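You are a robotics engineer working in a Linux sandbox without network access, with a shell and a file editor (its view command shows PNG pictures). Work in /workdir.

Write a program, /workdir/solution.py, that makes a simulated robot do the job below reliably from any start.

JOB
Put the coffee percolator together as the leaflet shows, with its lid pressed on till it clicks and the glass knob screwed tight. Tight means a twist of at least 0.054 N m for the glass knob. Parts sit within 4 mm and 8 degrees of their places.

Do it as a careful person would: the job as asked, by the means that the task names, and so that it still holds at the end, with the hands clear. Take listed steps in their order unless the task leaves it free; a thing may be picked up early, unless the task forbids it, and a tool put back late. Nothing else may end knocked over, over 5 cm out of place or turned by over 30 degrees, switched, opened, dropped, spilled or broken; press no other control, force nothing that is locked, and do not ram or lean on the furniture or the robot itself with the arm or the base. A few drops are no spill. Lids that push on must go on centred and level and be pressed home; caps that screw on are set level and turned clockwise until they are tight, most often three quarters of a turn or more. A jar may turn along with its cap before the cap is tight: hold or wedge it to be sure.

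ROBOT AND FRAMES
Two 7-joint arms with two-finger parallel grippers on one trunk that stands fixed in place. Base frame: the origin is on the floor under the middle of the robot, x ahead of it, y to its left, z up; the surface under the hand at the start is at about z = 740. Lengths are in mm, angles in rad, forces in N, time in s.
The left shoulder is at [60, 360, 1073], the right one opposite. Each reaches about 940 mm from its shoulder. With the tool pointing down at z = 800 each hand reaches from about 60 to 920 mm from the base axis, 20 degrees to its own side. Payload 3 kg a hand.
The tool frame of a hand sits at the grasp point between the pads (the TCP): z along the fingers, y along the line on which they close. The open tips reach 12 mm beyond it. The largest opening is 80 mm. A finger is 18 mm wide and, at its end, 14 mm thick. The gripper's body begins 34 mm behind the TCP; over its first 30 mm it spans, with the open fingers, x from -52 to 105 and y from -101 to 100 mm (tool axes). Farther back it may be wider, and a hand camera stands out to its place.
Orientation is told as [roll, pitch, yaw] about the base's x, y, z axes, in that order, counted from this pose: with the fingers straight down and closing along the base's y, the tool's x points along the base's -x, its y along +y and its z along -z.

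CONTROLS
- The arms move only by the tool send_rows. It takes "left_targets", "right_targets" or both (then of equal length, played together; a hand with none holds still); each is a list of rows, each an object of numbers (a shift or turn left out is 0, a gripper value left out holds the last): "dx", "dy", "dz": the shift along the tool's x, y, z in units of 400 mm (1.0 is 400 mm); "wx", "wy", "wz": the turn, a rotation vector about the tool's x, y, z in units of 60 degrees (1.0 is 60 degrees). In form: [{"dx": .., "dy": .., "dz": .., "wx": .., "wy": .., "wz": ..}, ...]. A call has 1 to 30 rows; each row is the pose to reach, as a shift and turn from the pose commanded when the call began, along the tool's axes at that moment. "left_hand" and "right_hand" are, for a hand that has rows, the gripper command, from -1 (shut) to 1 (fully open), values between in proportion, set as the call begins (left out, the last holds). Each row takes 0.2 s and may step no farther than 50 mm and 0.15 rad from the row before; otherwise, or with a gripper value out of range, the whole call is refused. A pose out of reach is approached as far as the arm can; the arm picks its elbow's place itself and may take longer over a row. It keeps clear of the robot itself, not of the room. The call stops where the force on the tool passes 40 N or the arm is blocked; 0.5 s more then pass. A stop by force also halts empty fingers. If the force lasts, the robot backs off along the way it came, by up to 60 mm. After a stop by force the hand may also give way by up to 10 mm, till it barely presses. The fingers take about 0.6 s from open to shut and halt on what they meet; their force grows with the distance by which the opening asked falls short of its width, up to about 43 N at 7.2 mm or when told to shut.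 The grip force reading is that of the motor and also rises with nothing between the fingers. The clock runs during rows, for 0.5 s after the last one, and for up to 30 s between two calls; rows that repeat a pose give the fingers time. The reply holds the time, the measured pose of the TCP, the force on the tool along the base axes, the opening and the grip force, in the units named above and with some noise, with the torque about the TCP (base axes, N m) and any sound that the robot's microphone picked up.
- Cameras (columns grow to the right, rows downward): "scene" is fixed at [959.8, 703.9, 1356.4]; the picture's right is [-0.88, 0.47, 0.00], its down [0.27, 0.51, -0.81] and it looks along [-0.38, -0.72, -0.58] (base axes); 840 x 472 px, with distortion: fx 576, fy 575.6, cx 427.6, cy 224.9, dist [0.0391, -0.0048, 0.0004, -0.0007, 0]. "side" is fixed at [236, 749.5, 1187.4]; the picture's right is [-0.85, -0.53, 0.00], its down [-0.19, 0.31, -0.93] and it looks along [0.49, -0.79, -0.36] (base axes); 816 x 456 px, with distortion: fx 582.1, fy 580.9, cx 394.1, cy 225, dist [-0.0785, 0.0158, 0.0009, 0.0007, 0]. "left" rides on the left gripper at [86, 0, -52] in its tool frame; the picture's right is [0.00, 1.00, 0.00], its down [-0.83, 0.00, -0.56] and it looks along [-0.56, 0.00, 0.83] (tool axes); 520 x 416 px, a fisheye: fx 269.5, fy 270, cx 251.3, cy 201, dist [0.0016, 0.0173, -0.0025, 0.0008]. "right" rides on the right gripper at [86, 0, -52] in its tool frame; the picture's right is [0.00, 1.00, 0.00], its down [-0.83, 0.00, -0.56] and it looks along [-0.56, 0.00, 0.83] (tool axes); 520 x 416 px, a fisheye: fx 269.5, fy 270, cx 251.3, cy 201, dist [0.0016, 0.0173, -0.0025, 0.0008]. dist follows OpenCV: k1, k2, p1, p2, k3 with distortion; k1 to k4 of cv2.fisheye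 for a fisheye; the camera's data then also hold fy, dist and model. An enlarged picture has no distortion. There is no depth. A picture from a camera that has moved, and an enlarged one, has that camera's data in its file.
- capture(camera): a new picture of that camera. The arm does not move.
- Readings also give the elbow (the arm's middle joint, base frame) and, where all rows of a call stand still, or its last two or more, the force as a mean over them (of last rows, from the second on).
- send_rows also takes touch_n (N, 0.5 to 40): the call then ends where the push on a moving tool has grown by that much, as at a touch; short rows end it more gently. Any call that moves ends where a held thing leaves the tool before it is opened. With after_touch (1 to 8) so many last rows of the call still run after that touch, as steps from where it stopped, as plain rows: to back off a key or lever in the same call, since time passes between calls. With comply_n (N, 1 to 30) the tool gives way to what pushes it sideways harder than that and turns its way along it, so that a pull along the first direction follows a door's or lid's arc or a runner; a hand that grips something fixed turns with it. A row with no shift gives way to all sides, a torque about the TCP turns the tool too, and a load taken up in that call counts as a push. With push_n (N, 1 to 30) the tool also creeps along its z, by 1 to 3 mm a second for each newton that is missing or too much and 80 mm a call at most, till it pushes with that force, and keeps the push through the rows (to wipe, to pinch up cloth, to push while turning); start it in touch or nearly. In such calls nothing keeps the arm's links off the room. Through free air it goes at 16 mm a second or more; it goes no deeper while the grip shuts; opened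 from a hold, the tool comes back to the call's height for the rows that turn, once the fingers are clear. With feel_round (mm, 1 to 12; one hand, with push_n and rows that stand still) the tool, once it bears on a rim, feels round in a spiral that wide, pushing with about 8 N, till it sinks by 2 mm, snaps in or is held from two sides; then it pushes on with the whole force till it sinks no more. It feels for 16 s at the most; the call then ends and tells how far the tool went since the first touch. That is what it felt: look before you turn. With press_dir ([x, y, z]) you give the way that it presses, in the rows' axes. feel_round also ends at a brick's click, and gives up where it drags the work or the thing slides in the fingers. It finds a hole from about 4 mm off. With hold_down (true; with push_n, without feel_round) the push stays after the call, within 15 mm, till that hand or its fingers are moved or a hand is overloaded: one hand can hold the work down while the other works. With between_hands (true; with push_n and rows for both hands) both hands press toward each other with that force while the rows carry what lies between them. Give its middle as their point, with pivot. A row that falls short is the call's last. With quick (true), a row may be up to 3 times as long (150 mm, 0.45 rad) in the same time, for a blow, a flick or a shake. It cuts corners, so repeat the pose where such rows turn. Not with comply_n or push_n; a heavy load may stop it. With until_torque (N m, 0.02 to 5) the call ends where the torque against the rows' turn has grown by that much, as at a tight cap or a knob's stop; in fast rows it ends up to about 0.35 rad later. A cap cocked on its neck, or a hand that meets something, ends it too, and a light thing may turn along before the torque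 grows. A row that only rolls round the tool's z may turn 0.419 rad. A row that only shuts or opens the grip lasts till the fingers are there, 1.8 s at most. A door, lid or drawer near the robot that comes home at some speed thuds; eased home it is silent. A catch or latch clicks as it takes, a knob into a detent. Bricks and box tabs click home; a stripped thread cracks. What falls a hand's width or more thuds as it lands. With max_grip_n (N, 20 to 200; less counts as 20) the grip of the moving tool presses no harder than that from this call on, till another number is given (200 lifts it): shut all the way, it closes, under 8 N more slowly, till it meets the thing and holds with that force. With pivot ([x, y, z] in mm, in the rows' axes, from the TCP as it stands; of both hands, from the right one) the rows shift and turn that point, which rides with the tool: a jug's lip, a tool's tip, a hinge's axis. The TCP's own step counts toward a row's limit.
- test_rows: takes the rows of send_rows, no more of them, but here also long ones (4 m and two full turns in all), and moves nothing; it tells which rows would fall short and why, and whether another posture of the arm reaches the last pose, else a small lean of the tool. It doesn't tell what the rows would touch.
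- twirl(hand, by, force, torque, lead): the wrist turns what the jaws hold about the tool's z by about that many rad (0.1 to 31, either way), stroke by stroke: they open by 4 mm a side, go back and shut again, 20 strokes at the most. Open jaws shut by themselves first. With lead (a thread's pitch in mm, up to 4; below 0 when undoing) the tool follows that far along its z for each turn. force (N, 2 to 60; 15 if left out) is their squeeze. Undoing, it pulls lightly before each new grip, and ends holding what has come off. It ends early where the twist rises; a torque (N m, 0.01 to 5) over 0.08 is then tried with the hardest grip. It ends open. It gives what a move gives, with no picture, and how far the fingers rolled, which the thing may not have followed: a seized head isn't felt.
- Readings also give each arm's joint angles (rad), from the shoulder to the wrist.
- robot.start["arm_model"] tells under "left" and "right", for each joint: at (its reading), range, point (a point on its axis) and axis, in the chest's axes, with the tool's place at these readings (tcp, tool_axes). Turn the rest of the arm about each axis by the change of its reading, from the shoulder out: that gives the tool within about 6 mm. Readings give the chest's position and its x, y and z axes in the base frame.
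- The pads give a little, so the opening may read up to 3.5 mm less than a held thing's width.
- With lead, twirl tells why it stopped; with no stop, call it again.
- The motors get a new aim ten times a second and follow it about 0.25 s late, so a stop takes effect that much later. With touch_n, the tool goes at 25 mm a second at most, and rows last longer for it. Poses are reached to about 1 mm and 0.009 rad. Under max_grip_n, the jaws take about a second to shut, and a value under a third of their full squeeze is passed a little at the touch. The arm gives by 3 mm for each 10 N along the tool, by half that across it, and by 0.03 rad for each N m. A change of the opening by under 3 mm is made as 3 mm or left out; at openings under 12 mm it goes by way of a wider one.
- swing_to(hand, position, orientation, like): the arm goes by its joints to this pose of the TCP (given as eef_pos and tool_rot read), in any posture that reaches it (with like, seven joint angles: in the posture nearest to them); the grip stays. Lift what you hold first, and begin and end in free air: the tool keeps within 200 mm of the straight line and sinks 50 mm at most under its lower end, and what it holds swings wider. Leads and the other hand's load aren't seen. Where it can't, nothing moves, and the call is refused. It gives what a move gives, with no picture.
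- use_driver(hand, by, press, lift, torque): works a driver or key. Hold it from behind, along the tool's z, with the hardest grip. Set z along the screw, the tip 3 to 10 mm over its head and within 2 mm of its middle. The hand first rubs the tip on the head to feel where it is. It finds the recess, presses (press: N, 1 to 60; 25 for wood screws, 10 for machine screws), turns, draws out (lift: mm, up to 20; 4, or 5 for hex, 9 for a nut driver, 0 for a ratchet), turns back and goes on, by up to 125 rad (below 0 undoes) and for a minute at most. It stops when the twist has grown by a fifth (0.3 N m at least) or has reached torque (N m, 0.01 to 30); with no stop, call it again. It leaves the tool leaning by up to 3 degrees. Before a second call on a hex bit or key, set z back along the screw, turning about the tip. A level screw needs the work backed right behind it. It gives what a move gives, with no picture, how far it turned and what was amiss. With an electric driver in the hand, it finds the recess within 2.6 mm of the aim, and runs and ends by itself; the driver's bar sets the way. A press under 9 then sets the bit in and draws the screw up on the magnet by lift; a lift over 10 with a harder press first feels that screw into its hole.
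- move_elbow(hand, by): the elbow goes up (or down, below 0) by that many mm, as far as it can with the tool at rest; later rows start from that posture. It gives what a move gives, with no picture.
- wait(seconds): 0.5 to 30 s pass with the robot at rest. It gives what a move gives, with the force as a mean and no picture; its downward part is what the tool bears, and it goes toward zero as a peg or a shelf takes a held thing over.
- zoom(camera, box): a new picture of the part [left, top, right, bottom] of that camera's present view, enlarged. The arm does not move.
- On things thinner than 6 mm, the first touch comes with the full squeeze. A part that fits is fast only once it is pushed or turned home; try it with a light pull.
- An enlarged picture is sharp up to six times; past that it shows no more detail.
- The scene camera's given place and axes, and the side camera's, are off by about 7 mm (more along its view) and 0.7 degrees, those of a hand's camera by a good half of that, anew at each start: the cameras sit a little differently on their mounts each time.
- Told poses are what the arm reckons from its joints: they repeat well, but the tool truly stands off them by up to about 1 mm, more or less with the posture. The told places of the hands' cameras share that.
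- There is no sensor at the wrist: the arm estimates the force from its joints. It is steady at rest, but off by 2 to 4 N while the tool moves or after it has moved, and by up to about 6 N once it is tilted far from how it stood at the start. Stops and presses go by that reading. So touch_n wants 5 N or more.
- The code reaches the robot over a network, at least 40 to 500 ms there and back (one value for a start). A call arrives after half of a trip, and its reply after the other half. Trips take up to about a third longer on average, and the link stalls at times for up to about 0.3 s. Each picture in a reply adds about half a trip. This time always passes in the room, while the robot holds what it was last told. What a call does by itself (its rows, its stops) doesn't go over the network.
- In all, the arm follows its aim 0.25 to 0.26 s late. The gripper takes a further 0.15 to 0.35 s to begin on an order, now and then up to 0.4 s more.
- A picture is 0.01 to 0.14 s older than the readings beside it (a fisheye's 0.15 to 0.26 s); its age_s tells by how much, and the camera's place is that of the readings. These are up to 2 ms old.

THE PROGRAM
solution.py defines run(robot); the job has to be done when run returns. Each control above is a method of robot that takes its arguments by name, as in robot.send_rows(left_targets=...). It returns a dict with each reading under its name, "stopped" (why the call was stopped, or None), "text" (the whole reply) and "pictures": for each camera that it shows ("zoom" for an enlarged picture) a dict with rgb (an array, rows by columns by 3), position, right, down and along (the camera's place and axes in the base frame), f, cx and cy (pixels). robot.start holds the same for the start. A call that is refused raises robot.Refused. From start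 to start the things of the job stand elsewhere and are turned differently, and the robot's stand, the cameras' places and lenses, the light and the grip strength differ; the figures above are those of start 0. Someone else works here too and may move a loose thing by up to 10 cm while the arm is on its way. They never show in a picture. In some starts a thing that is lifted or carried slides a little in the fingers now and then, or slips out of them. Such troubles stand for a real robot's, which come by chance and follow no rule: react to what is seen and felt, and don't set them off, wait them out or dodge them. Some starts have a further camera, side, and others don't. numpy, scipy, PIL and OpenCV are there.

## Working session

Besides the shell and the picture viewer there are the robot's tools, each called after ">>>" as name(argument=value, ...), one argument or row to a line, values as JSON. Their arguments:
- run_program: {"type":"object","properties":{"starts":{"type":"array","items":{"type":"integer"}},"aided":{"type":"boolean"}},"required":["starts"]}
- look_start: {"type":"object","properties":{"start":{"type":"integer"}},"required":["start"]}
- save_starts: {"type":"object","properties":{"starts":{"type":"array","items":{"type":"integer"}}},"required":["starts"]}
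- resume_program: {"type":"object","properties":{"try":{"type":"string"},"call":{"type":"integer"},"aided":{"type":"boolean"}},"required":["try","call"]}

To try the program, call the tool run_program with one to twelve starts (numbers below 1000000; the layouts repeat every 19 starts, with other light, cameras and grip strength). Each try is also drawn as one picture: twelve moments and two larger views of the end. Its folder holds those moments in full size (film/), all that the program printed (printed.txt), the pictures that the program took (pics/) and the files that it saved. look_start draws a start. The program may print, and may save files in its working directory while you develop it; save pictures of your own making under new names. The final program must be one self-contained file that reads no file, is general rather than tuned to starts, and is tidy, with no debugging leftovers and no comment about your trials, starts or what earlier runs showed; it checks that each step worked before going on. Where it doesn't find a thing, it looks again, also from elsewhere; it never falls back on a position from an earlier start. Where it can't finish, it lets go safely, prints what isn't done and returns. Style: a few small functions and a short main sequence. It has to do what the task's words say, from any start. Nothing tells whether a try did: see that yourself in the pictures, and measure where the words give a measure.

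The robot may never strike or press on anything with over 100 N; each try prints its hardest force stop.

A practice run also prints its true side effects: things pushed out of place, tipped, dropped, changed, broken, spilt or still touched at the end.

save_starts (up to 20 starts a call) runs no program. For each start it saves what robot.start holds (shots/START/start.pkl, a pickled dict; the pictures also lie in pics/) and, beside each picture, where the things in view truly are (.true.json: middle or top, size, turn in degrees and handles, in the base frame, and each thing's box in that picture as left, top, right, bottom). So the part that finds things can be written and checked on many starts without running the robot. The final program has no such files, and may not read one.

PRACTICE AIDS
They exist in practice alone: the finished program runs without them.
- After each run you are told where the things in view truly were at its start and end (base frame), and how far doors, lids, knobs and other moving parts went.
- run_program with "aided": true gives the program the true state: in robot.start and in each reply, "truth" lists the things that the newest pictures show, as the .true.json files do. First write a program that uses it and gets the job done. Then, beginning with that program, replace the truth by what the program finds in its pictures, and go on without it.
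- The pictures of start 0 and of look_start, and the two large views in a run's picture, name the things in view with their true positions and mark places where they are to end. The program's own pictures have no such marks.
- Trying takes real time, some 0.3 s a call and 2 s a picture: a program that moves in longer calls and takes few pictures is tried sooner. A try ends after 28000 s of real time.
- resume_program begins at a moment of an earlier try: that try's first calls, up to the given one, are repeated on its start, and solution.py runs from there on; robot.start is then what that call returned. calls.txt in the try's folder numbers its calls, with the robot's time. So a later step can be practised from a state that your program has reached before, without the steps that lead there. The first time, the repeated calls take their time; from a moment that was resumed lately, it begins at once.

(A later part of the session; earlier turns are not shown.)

```bash
cd /workdir; mkdir -p dev; python3 -c "
import pickle,json,glob,numpy as np
from PIL import Image
for i in range(19):
    s=pickle.load(open(f'shots/{i}/start.pkl','rb'))
    T={}
    for f in glob.glob(f'shots/{i}/pics/*.true.json'):
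        for t in json.load(open(f))['things']: T[t['name']]=t
    print(i, ' | '.join(f\"{n.split()[-1][:4]} {int(t['centre'][0])},{int(t['centre'][1])} y{int(t['yaw'])}\"+(f' T{t[\"tilt\"]}' if t['tilt'] else '') for n,t in sorted(T.items())), list(s['pictures']), set(tuple(t['size']) for t in T.values()).__len__())
for cam in ['right','left','scene']:
    ims=[Image.fromarray(pickle.load(open(f'shots/{i}/start.pkl','rb'))['pictures'][cam]['rgb']) for i in range(19)]
    W,H=400,(320 if cam!='scene' else 225)
    M=Image.new('RGB',(W*5,H*4))
    for i,im in enumerate(ims): M.paste(im.resize((W,H)),((i%5)*W,(i//5)*H))
    M.save(f'dev/m_{cam}.png')
    print(cam,[im.size for im in ims])
"
```

```text
0 bask 760,324 y-91 | knob 630,-259 y-95 | tray 695,-202 y-95 | leaf 968,3 y-95 | lid 756,-207 y-95 | pot 632,116 y159 | stem 636,326 y-91 | tray 698,325 y-91 | plat 630,-162 y-95 ['scene', 'right', 'left', 'side'] 8
1 bask 708,210 y-88 | knob 622,-393 y128 | tray 648,-318 y-88 | lid 710,-316 y-88 | pot 700,-47 y160 | stem 584,206 y-88 | tray 646,208 y-88 | plat 579,-286 y-88 ['scene', 'right', 'left', 'side'] 7
2 bask 761,349 y-81 | knob 500,-307 y85 | tray 695,-275 y-90 | lid 757,-275 y-90 | pot 762,28 y-178 | stem 639,329 y-81 | tray 700,339 y-81 | plat 627,-240 y-90 ['scene', 'right', 'left', 'side'] 7
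3 bask 757,419 y-76 | knob 629,-294 y31 | tray 692,-147 y-85 | lid 753,-141 y-85 | pot 630,134 y-140 | stem 636,388 y-76 | tray 696,403 y-76 | plat 621,-119 y-85 ['scene', 'right', 'left', 'side'] 7
4 bask 707,382 y-98 | knob 536,-206 y-108 | tray 649,-149 y-91 | lid 711,-151 y-91 | pot 683,116 y107 | stem 584,399 y-98 | tray 645,390 y-98 | plat 582,-113 y-91 ['scene', 'right', 'left', 'side'] 7
5 bask 704,328 y-95 | knob 417,-203 y142 | tray 658,-208 y-89 | lid 719,-207 y-89 | pot 653,19 y-3 | stem 580,338 y-95 | tray 642,333 y-95 | plat 589,-174 y-89 ['scene', 'right', 'left', 'side'] 7
6 bask 707,399 y-96 | knob 535,-174 y-99 | tray 645,-125 y-90 | lid 707,-125 y-90 | pot 688,164 y76 | stem 584,412 y-96 | tray 645,405 y-96 | plat 577,-90 y-90 ['scene', 'right', 'left', 'side'] 7
7 bask 807,325 y-90 | knob 578,-218 y80 | tray 745,-225 y-90 | lid 807,-225 y-90 | pot 756,92 y133 | stem 683,325 y-90 | tray 745,325 y-90 | plat 677,-190 y-90 ['scene', 'right', 'left', 'side'] 7
8 bask 708,323 y-72 | knob 603,-398 y-120 | tray 648,-325 y-94 | lid 710,-329 y-94 | pot 677,4 y-6 | stem 590,285 y-72 | tray 649,304 y-72 | plat 583,-285 y-94 ['scene', 'right', 'left', 'side'] 7
9 bask 758,287 y-94 | knob 537,-285 y28 | tray 695,-275 y-90 | lid 757,-275 y-90 | pot 656,42 y-14 | stem 635,296 y-94 | tray 697,291 y-94 | plat 627,-240 y-90 ['scene', 'right', 'left', 'side'] 7
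10 bask 710,349 y-87 | knob 569,-298 y-62 | tray 649,-222 y-92 | lid 711,-224 y-92 | pot 677,60 y62 | stem 586,342 y-87 | tray 648,346 y-87 | plat 582,-185 y-92 ['scene', 'right', 'left', 'side'] 7
11 bask 805,304 y-81 | knob 596,-331 y82 T8 | tray 745,-275 y-90 | lid 807,-275 y-90 | pot 755,26 y-137 | stem 683,284 y-81 | tray 744,294 y-81 | plat 677,-240 y-90 ['scene', 'right', 'left', 'side'] 7
12 bask 707,437 y-91 | knob 616,-184 y136 | tray 653,-138 y-92 | lid 715,-140 y-92 | pot 671,142 y-147 | stem 583,440 y-91 | tray 645,439 y-91 | plat 586,-102 y-92 ['scene', 'right', 'left', 'side'] 7
13 bask 703,302 y-106 | knob 537,-287 y-14 | tray 652,-218 y-86 | lid 714,-214 y-86 | pot 602,58 y3 | stem 584,336 y-106 | tray 644,319 y-106 | plat 582,-187 y-86 ['scene', 'right', 'left', 'side'] 7
14 bask 755,268 y-88 | knob 606,-362 y144 | tray 695,-275 y-90 | lid 757,-275 y-90 | pot 743,35 y-108 | stem 631,265 y-88 | tray 693,267 y-88 | plat 627,-240 y-90 ['scene', 'right', 'left', 'side'] 7
15 bask 711,425 y-87 | knob 520,-238 y-112 T8 | tray 647,-129 y-94 | lid 708,-134 y-94 | pot 645,158 y119 | stem 587,420 y-87 | tray 649,422 y-87 | plat 582,-89 y-94 ['scene', 'right', 'left', 'side'] 7
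16 bask 706,322 y-86 | knob 464,-286 y86 | tray 654,-202 y-86 | lid 716,-198 y-86 | pot 725,38 y67 | stem 582,312 y-86 | tray 644,317 y-86 | plat 584,-172 y-86 ['scene', 'right', 'left', 'side'] 7
17 bask 710,439 y-90 | knob 530,-253 y-116 | tray 645,-163 y-86 | lid 706,-159 y-86 | pot 583,144 y-39 | stem 586,438 y-90 | tray 648,438 y-90 | plat 574,-133 y-86 ['scene', 'right', 'left', 'side'] 7
18 bask 713,327 y-91 | knob 411,-319 y167 | tray 657,-309 y-85 | lid 719,-304 y-85 | pot 627,-21 y157 | stem 589,329 y-91 | tray 651,328 y-91 | plat 586,-280 y-85 ['scene', 'right', 'left', 'side'] 7
right [(520, 416), (520, 416), (520, 416), (520, 416), (520, 416), (520, 416), (520, 416), (520, 416), (520, 416), (520, 416), (520, 416), (520, 416), (520, 416), (520, 416), (520, 416), (520, 416), (520, 416), (520, 416), (520, 416)]
left [(520, 416), (520, 416), (520, 416), (520, 416), (520, 416), (520, 416), (520, 416), (520, 416), (520, 416), (520, 416), (520, 416), (520, 416), (520, 416), (520, 416), (520, 416), (520, 416), (520, 416), (520, 416), (520, 416)]
scene [(840, 472), (840, 472), (840, 472), (840, 472), (840, 472), (840, 472), (840, 472), (840, 472), (840, 472), (840, 472), (840, 472), (840, 472), (840, 472), (840, 472), (840, 472), (840, 472), (840, 472), (840, 472), (840, 472)]
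```

View /workdir/dev/m_right.png

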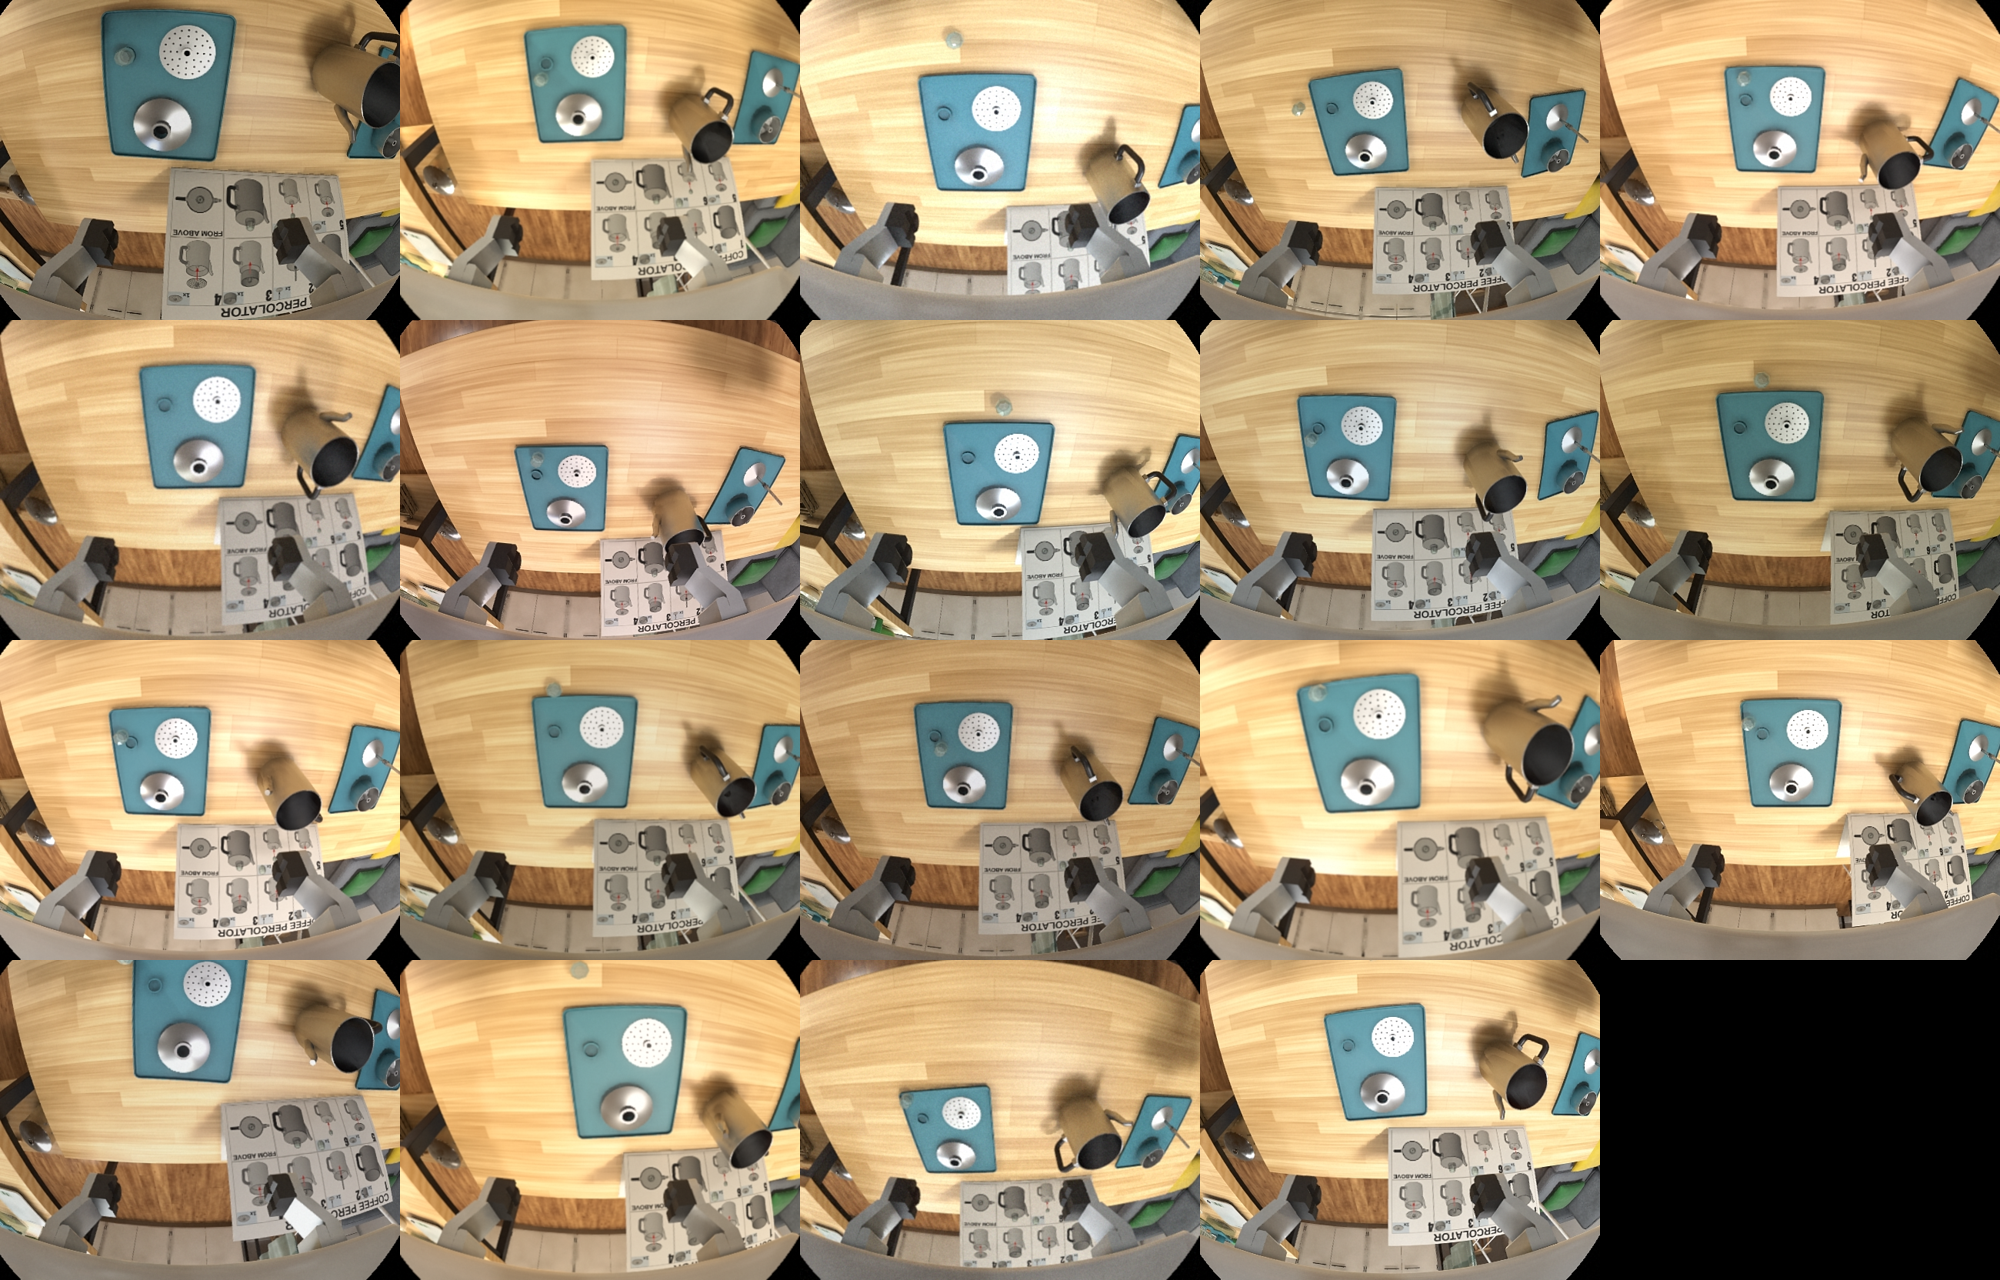

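View /workdir/dev/m_scene.png

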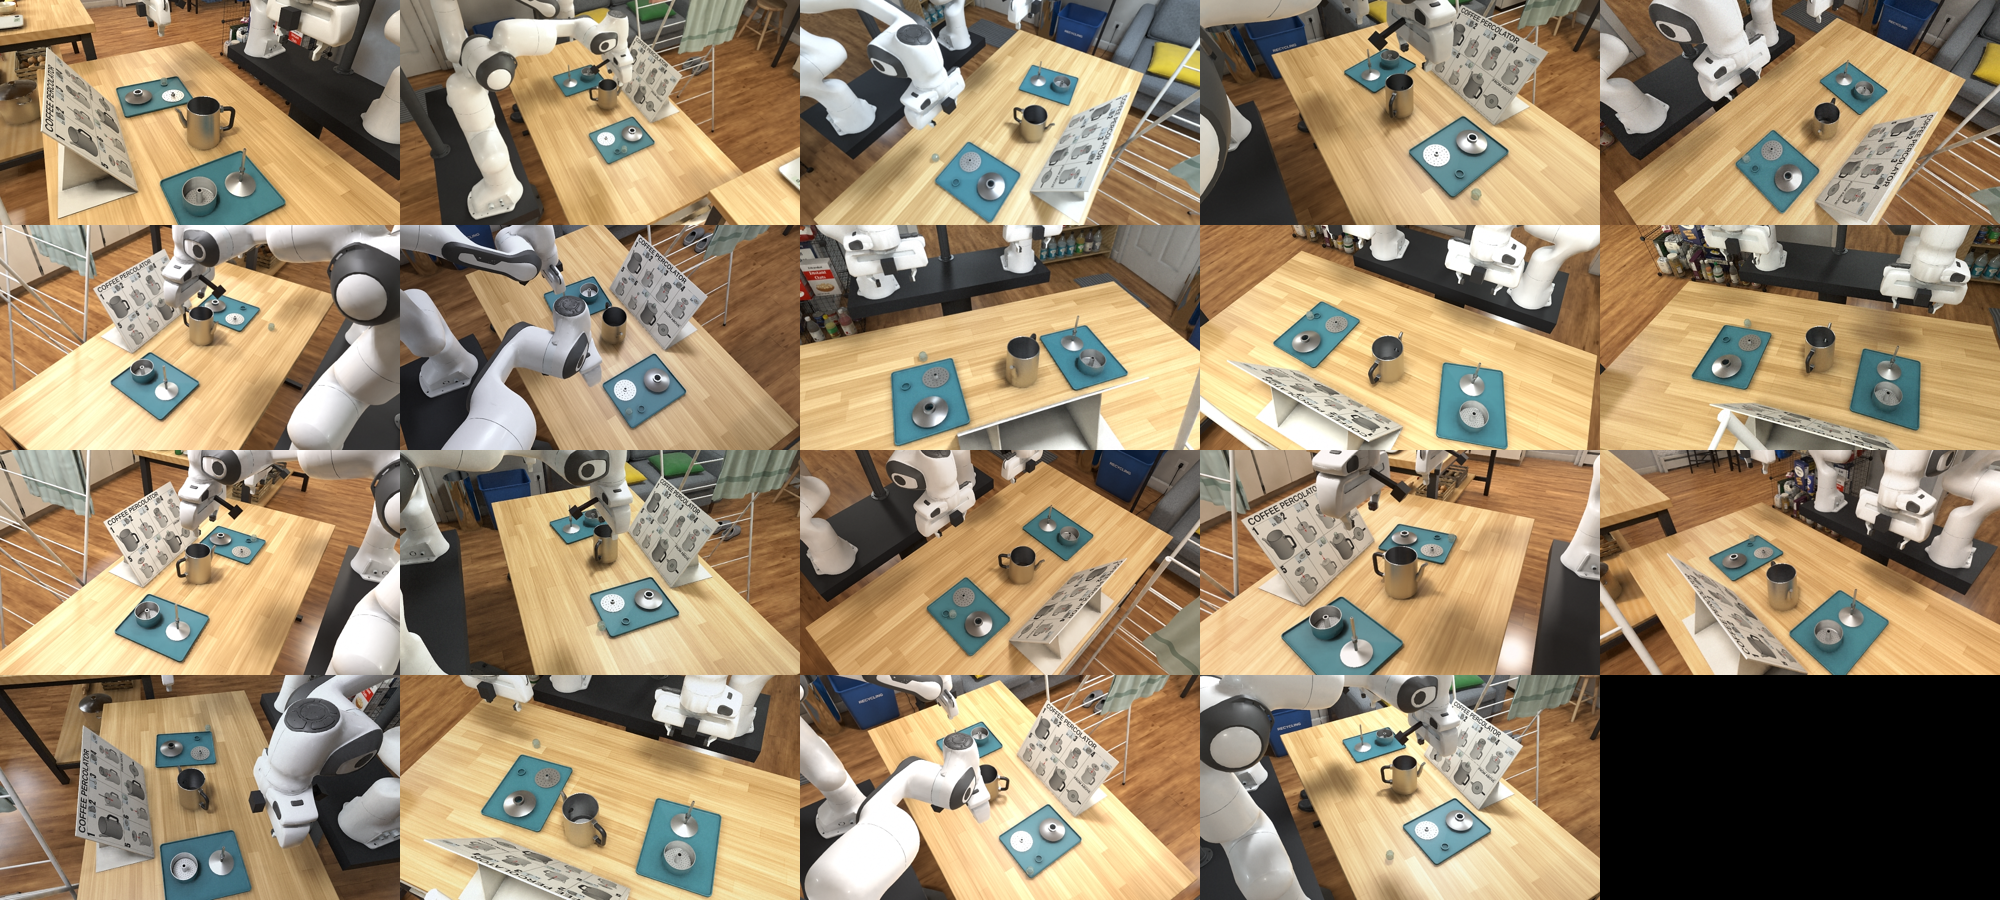

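```bash
cd /workdir; cat > dev/base.py <<'EOF'
import numpy as np, cv2
from scipy.spatial.transform import Rotation as Rot
DOWN = np.diag([-1.0, 1.0, -1.0])
def rot_of(rpy): return Rot.from_euler('xyz', rpy).as_matrix() @ DOWN
def ori(yaw=0.0, pitch=0.0, roll=0.0): return rot_of([roll, pitch, yaw])
class Arm:
    def __init__(s, robot, side, shared):
        s.r, s.side, s.sh = robot, side, shared
    @property
    def pos(s): return np.array(s.sh['last'][s.side+'_eef_pos'], float)
    @property
    def rot(s): return rot_of(s.sh['last'][s.side+'_tool_rot'])
    def note(s, r, tag=''):
        s.sh['last'] = r
        k = s.side
        print(tag, k, 't', r['time'], r[k+'_eef_pos'], r[k+'_tool_rot'], 'F', r[k+'_wrist_force'], 'T', r[k+'_wrist_torque'], 'w', r[k+'_grip_width'], r[k+'_gripper_force'], 'stop', r['stopped'], [ (a,b) for a,b in r.items() if 'sound' in a])
        return r
    def move(s, pos=None, rot=None, step=40.0, hand=None, hold=0, **kw):
        p0, R0 = s.pos, s.rot
        pos = p0 if pos is None else np.array(pos, float)
        rot = R0 if rot is None else rot
        d = R0.T @ (pos-p0); w = Rot.from_matrix(R0.T @ rot).as_rotvec()
        n = int(max(1, np.ceil(np.linalg.norm(d)/step), np.ceil(np.linalg.norm(w)/0.13)))
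        n = min(n, 30-hold)
        rows = [dict(zip(('dx','dy','dz','wx','wy','wz'), map(float, np.r_[d/400, w/np.radians(60)]*min(1,i/n)))) for i in range(1, n+1+hold)]
        a = {s.side+'_targets': rows}
        if hand is not None: a[s.side+'_hand'] = hand
        return s.note(s.r.send_rows(**a, **kw), 'move')
def save(name, pic):
    import pickle
    cv2.imwrite(name+'.png', pic['rgb'][..., ::-1]); pickle.dump(pic, open(name+'.pkl','wb'))
def truth(r): return {t['name']: t for t in (r['truth']['things'] if isinstance(r['truth'], dict) else r['truth'])}
EOF
cat dev/base.py > solution.py; cat >> solution.py <<'EOF'
def run(robot):
    sh = {'last': robot.start}
    L, R = Arm(robot,'left',sh), Arm(robot,'right',sh)
    print(robot.start['truth'])
    r = robot.zoom(camera='side', box=[130,90,400,320]); print(r.keys(), r['text']); save('leaf_side', r['pictures']['zoom'])
    print({k:v for k,v in r['pictures']['zoom'].items() if k!='rgb'})
    r = R.move([680,0,1060], ori(0,-0.25)); print(r['text']); print(r['pictures'].keys())
    r = robot.capture(camera='right'); save('leaf_r', r['pictures']['right'])
    for i,b in enumerate([[100,130,260,260],[240,130,400,260],[100,230,260,360],[240,230,400,360]]):
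        r = robot.zoom(camera='right', box=b); save(f'leaf_r{i}', r['pictures']['zoom'])
    print({k:v for k,v in r['pictures']['zoom'].items() if k!='rgb'})
    R.move([600,-250,1000], ori())
    def look(A, name, tgt, dist, pitch, half=70):
        Rm = ori(0,pitch)
        along = Rm @ np.array([-0.5635,0,0.8261])
        cam = np.array(tgt) - along*dist
        A.move(cam - Rm@np.array([86,0,-52]), Rm)
        r = robot.capture(camera=A.side); save(name, r['pictures'][A.side])
        r = robot.zoom(camera=A.side, box=[251-half,201-half,251+half,201+half]); save(name+'_z', r['pictures']['zoom'])
    look(R,'knob',[630,-259,761],200,0.0,35)
    look(R,'plate',[630,-162,751],200,0.0)
    look(R,'lid',[756,-207,760],220,0.0)
    R.move([600,-250,1000], ori())
    look(L,'stem',[636,326,810],250,0.0,90)
    L.move([600,326,1000], ori())
    look(L,'basket',[760,324,767],270,0.0,60)
    L.move([600,326,1050], ori())
    look(L,'pot',[632,116,875],220,0.55,100)
    L.move([600,326,1050], ori())
    for n,b in dict(stem=[240,295,350,435],basket=[175,310,270,400],lid=[390,205,520,280],pot=[340,215,450,355]).items():
        r = robot.zoom(camera='side', box=b); save('side_'+n, r['pictures']['zoom'])
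EOF
```

```text
(no output)
```

>>> run_program(
  starts=[0],
  aided=true,
)

```text
start 0: the program ran to its end; ended at 23 s after 34 calls; force stops 0; side effects: none; picture: runs/002_start0/film.png
truly, at the start (base frame, mm): percolator pot middle [632.0, 116.0, 807.0], turned 159.0 degrees; pump stem middle [636.0, 326.0, 810.0], turned -91.0 degrees; coffee basket middle [760.0, 324.0, 767.0], turned -91.0 degrees; spreader plate middle [630.0, -162.0, 751.0], turned -95.0 degrees; percolator lid middle [756.0, -207.0, 760.0], turned -95.0 degrees; glass knob middle [630.0, -259.0, 761.0], turned -95.0 degrees; lid tray middle [695.0, -202.0, 745.0], turned -95.0 degrees; percolator leaflet middle [968.0, 3.0, 873.0], turned -95.0 degrees; pump tray middle [698.0, 325.0, 745.0], turned -91.0 degrees
truly, at the end (base frame, mm): percolator pot middle [632.0, 116.0, 807.0], turned 159.0 degrees; pump stem middle [636.0, 326.0, 810.0], turned -91.0 degrees; coffee basket middle [760.0, 324.0, 767.0], turned -91.0 degrees; spreader plate middle [630.0, -162.0, 751.0], turned -95.0 degrees; percolator lid middle [756.0, -207.0, 760.0], turned -95.0 degrees; glass knob middle [630.0, -259.0, 761.0], turned -95.0 degrees; lid tray middle [695.0, -202.0, 745.0], turned -95.0 degrees; pump tray middle [698.0, 325.0, 745.0], turned -91.0 degrees
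.253, -0.003] F [1.0, -1.2, -0.2] T [0.07, 0.11, -0.08] w 79.9 0.2 stop None []
time: 1.6
left_eef_pos: [519.7, 315.6, 1120.4]
left_tool_rot: [0.0, 0.0, 0.0]
left_wrist_force: [0.2, -0.2, -0.2]
left_wrist_torque: [-0.15, 0.18, -0.03]
left_grip_width: 79.9
left_gripper_force: 0.1
left_joint angles: [0.002, -0.295, 0.086, 2.26, 0.026, 1.175, 0.073]
left_elbow: [47.0, 352.9, 1399.1]
right_eef_pos: [680.5, 0.2, 1060.0]
right_tool_rot: [0.0, -0.253, -0.003]
right_wrist_force: [1.0, -1.2, -0.2]
right_wrist_torque: [0.07, 0.11, -0.08]
right_grip_width: 79.9
right_gripper_force: 0.2
right_joint angles: [0.464, 0.422, 0.105, 1.58, -0.22, 0.937, 0.67]
right_elbow: [239.1, -261.0, 1327.9]
right joints allow a turn about the tool's z of: [1.571, -4.538]
chest position: [0.1, -0.3, 1073.2]
chest axes: [[1.0, 0.0, -0.0001], [0.0, 1.0, 0.0002], [0.0001, -0.0002, 1.0]]
dict_keys([])
{'position': array([ 5.8370e+02, -3.0000e-01,  1.0884e+03]), 'right': array([0.0013, 1.    , 0.0015]), 'down': array([ 0.6605, -0.0019,  0.7508]), 'along': array([ 0.7508, -0.    , -0.6605]), 'f': 690.6, 'cx': 32.6, 'cy': -37.4, 'age_s': 0.184}
move right t 4.5 [600.2, -250.6, 1000.0] [0.0, 0.0, 0.007] F [0.7, 0.3, 0.0] T [-0.02, 0.06, -0.26] w 79.9 0.0 stop None []
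move right t 5.9 [603.5, -258.6, 874.7] [-0.002, 0.005, -0.003] F [1.3, -0.9, -0.7] T [-0.01, 0.05, -0.2] w 79.9 0.1 stop None []
move right t 7.4 [602.4, -162.0, 863.8] [0.0, -0.005, -0.005] F [0.4, -0.2, -1.0] T [-0.24, 0.01, -0.2] w 79.9 0.1 stop None []
move right t 9.2 [718.4, -206.6, 889.9] [0.005, 0.007, 0.007] F [0.9, 0.9, 0.4] T [-0.09, 0.22, 0.05] w 79.9 0.0 stop None []
move right t 11.3 [599.5, -249.8, 998.6] [0.0, -0.009, -0.002] F [1.6, 0.0, -0.5] T [0.05, 0.16, -0.01] w 79.9 0.1 stop None []
move left t 12.9 [581.2, 325.9, 965.1] [0.0, 0.002, 0.0] F [0.1, 0.2, 0.4] T [-0.19, 0.3, -0.09] w 79.9 0.0 stop None []
move left t 14.0 [600.1, 326.0, 998.9] [0.0, 0.002, 0.0] F [-0.6, 0.5, -0.1] T [-0.31, 0.2, 0.02] w 79.9 0.1 stop None []
move left t 15.2 [693.4, 324.4, 938.9] [0.0, 0.002, 0.0] F [-0.7, 0.6, 0.5] T [-0.25, 0.1, -0.03] w 79.9 0.0 stop None []
move left t 17.0 [599.4, 325.8, 1049.4] [0.0, -0.007, 0.0] F [0.8, 0.7, -0.1] T [-0.09, 0.26, 0.0] w 79.9 0.1 stop None []
move left t 19.0 [667.3, 115.8, 1005.6] [0.0, 0.548, -0.003] F [-1.0, 0.7, 0.7] T [-0.12, 0.35, 0.1] w 79.9 0.1 stop None []
move left t 22.0 [600.7, 324.4, 1050.1] [0.002, 0.006, 0.005] F [0.2, 1.5, 0.6] T [-0.3, 0.08, -0.03] w 79.9 0.1 stop None []
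```

```bash
cd /workdir; ls runs/002_start0 runs/002_start0/pics | head -100; head -c 3000 runs/002_start0/printed.txt | tail -c 1500; cat > dev/mont.py <<'EOF'
import sys
from PIL import Image
def mont(out, files, cols, W=None):
    ims=[Image.open(f).convert('RGB') for f in files]
    if W: ims=[im.resize((W,int(im.size[1]*W/im.size[0])),Image.LANCZOS) for im in ims]
    w=max(i.size[0] for i in ims); h=max(i.size[1] for i in ims)
    M=Image.new('RGB',(w*cols,h*((len(ims)+cols-1)//cols)))
    for i,im in enumerate(ims): M.paste(im,((i%cols)*w,(i//cols)*h))
    M.save(out); print(M.size,[i.size for i in ims][:8])
if __name__=='__main__':
    mont(sys.argv[1], sys.argv[4:], int(sys.argv[2]), int(sys.argv[3]) or None)
EOF
cd runs/002_start0; python3 ../../dev/mont.py ../../dev/a.png 3 0 knob_z.png plate_z.png lid_z.png stem_z.png basket_z.png pot_z.png;  python3 ../../dev/mont.py ../../dev/b.png 4 0 side_stem.png side_basket.png side_lid.png side_pot.png
```

```text
runs/002_start0:
basket.pkl
basket.png
basket_z.pkl
basket_z.png
calls.txt
film
film.png
knob.pkl
knob.png
knob_z.pkl
knob_z.png
leaf_r.pkl
leaf_r.png
leaf_r0.pkl
leaf_r0.png
leaf_r1.pkl
leaf_r1.png
leaf_r2.pkl
leaf_r2.png
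leaf_r3.pkl
leaf_r3.png
leaf_side.pkl
leaf_side.png
lid.pkl
lid.png
lid_z.pkl
lid_z.png
pics
plate.pkl
plate.png
plate_z.pkl
plate_z.png
pot.pkl
pot.png
pot_z.pkl
pot_z.png
printed.txt
side_basket.pkl
side_basket.png
side_lid.pkl
side_lid.png
side_pot.pkl
side_pot.png
side_stem.pkl
side_stem.png
solution.py
stem.pkl
stem.png
stem_z.pkl
stem_z.png

runs/002_start0/pics:
000_left.json
000_left.png
000_right.json
000_right.png
000_scene.json
000_scene.png
000_side.json
000_side.png
001_zoom.json
001_zoom.png
003_right.json
003_right.png
004_zoom.json
004_zoom.png
005_zoom.json
005_zoom.png
006_zoom.json
006_zoom.png
007_zoom.json
007_zoom.png
011_right.json
011_right.png
012_zoom.json
012_zoom.png
014_right.json
014_right.png
015_zoom.json
015_zoom.png
017_right.json
017_right.png
018_zoom.json
018_zoom.png
022_left.json
022_left.png
023_zoom.json
023_zoom.png
026_left.json
026_left.png
027_zoom.json
027_zoom.png
031_left.json
031_left.png
032_zoom.json
032_zoom.png
034_zoom.json
034_zoom.png
036_zoom.json
ray([-0.8492, -0.5281,  0.    ]), 'down': array([-0.1908,  0.3068, -0.9325]), 'along': array([ 0.4924, -0.7918, -0.3613]), 'f': 1120.1, 'cx': 661.9, 'cy': 266.1, 'age_s': 0.015}
move right t 1.6 [680.5, 0.2, 1060.0] [0.0, -0.253, -0.003] F [1.0, -1.2, -0.2] T [0.07, 0.11, -0.08] w 79.9 0.2 stop None []
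time: 1.6
left_eef_pos: [519.7, 315.6, 1120.4]
left_tool_rot: [0.0, 0.0, 0.0]
left_wrist_force: [0.2, -0.2, -0.2]
left_wrist_torque: [-0.15, 0.18, -0.03]
left_grip_width: 79.9
left_gripper_force: 0.1
left_joint angles: [0.002, -0.295, 0.086, 2.26, 0.026, 1.175, 0.073]
left_elbow: [47.0, 352.9, 1399.1]
right_eef_pos: [680.5, 0.2, 1060.0]
right_tool_rot: [0.0, -0.253, -0.003]
right_wrist_force: [1.0, -1.2, -0.2]
right_wrist_torque: [0.07, 0.11, -0.08]
right_grip_width: 79.9
right_gripper_force: 0.2
right_joint angles: [0.464, 0.422, 0.105, 1.58, -0.22, 0.937, 0.67]
right_elbow: [239.1, -261.0, 1327.9]
right joints allow a turn about the tool's z of: [1.571, -4.538]
chest position: [0.1, -0.3, 1073.2]
chest axes: [[1.0, 0.0, -0.0001], [0.0, 1.0, 0.0002], [0.0001, -0.0002, 1.0]]
dict_keys([])
{'position': array([ 5.8370e+02, -3.0000e-01,  1.0884e+03]), 'right': array([0.0013, 1.    , 0.0015]), 'down': array([ 0.6605, -0.0019,  0.7508]), 'along': array([ 0.7508, -0.    , -0.6605]), 'f': 690.6, 'cx': 32.6, 'cy': -37.4, 'age_s': 0.184}
move right t 4.5 [600.2, -250.6, 1000.0] [0.0, 0.0, 0.007] F [0.7, 0.3, 0.0] T [-0.02, 0.06, -0.26] w 79.9 0.0 stop None []
move right t 5.9 [603.5, -2(1560, 1040) [(520, 520), (520, 520), (520, 520), (520, 520), (520, 520), (520, 520)]
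(3264, 453) [(816, 453), (816, 453), (816, 453), (816, 453)]
```

View /workdir/runs/002_start0/leaf_side.png

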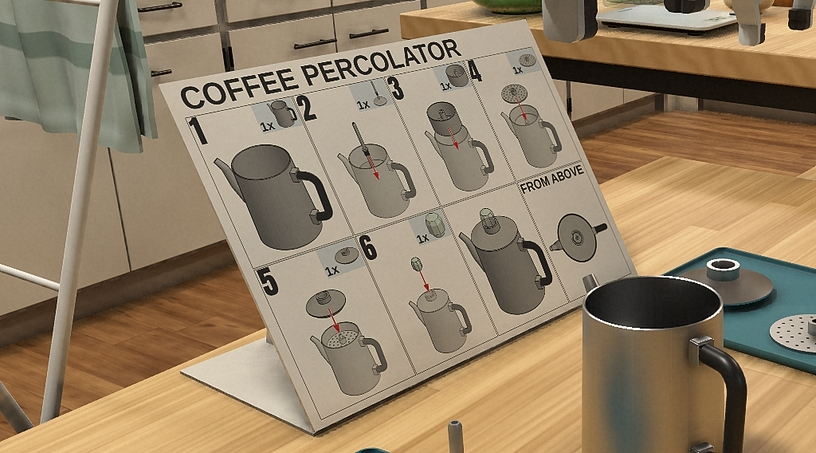

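View /workdir/dev/a.png

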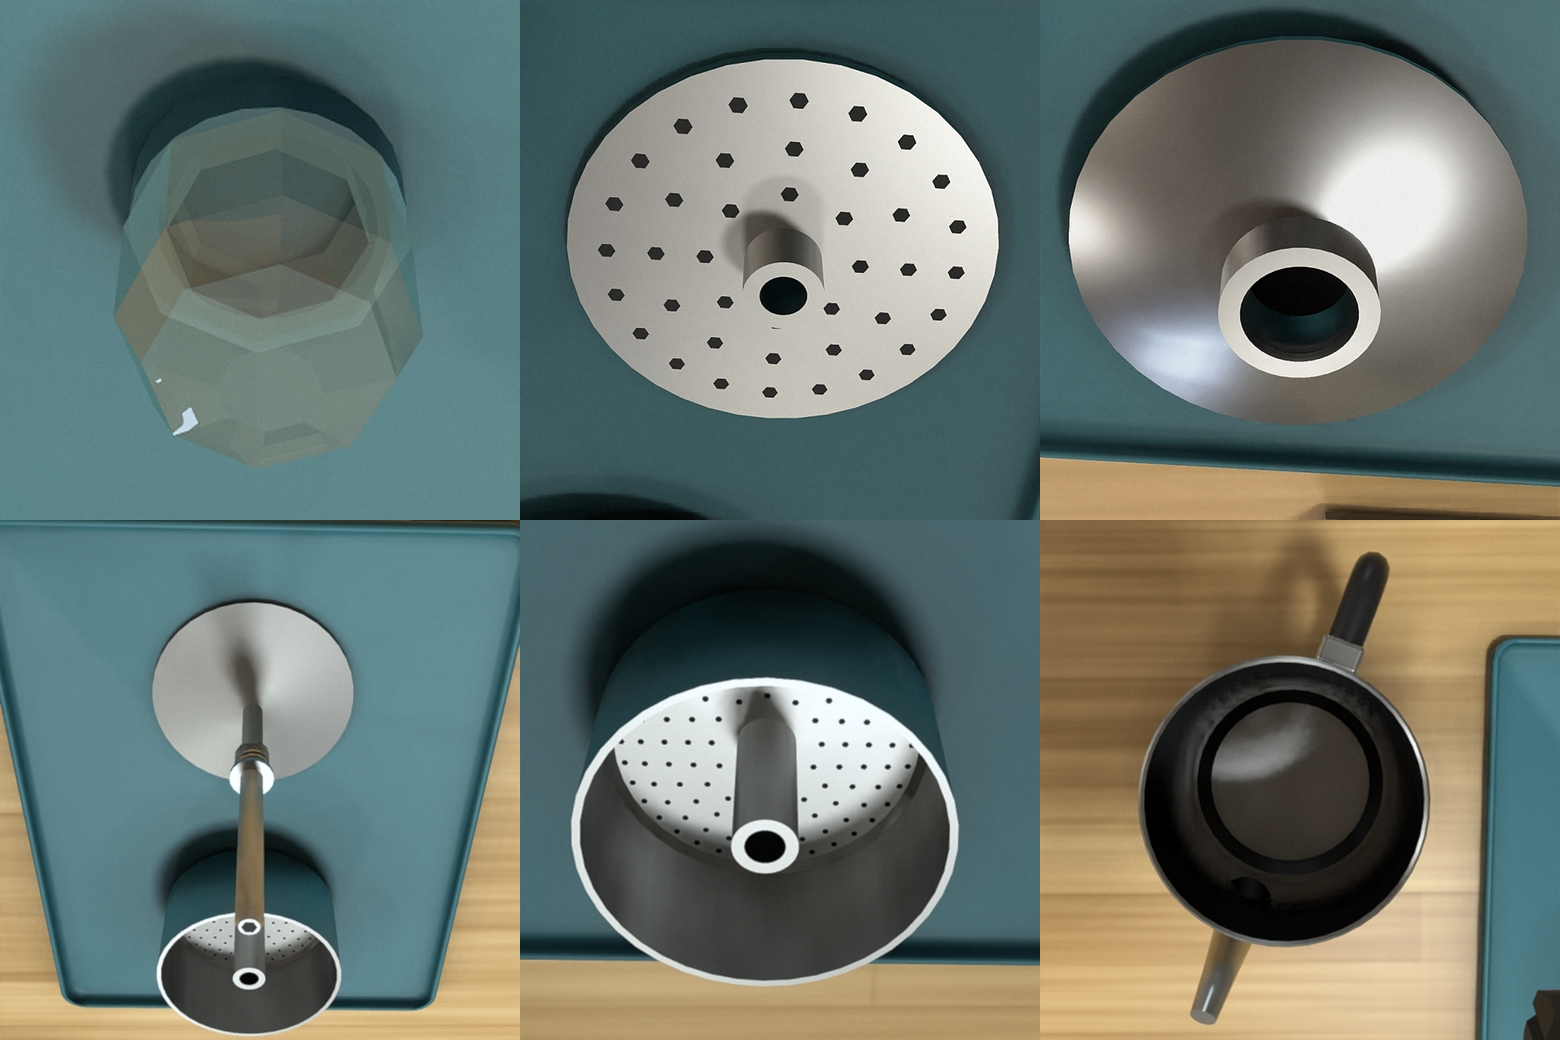

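```bash
cd /workdir/runs/002_start0; python3 ../../dev/mont.py ../../dev/b.png 2 0 side_stem.png side_basket.png side_lid.png side_pot.png; python3 - <<'EOF'
from PIL import Image
for i in range(4):
    im=Image.open(f'leaf_r{i}.png').rotate(180); im.save(f'/tmp/l{i}.png')
EOF
python3 ../../dev/mont.py ../../dev/a.png 2 700 /tmp/l3.png /tmp/l2.png /tmp/l1.png /tmp/l0.png
```

```text
(1632, 906) [(816, 453), (816, 453), (816, 453), (816, 453)]
(1400, 1400) [(700, 700), (700, 700), (700, 700), (700, 700)]
```

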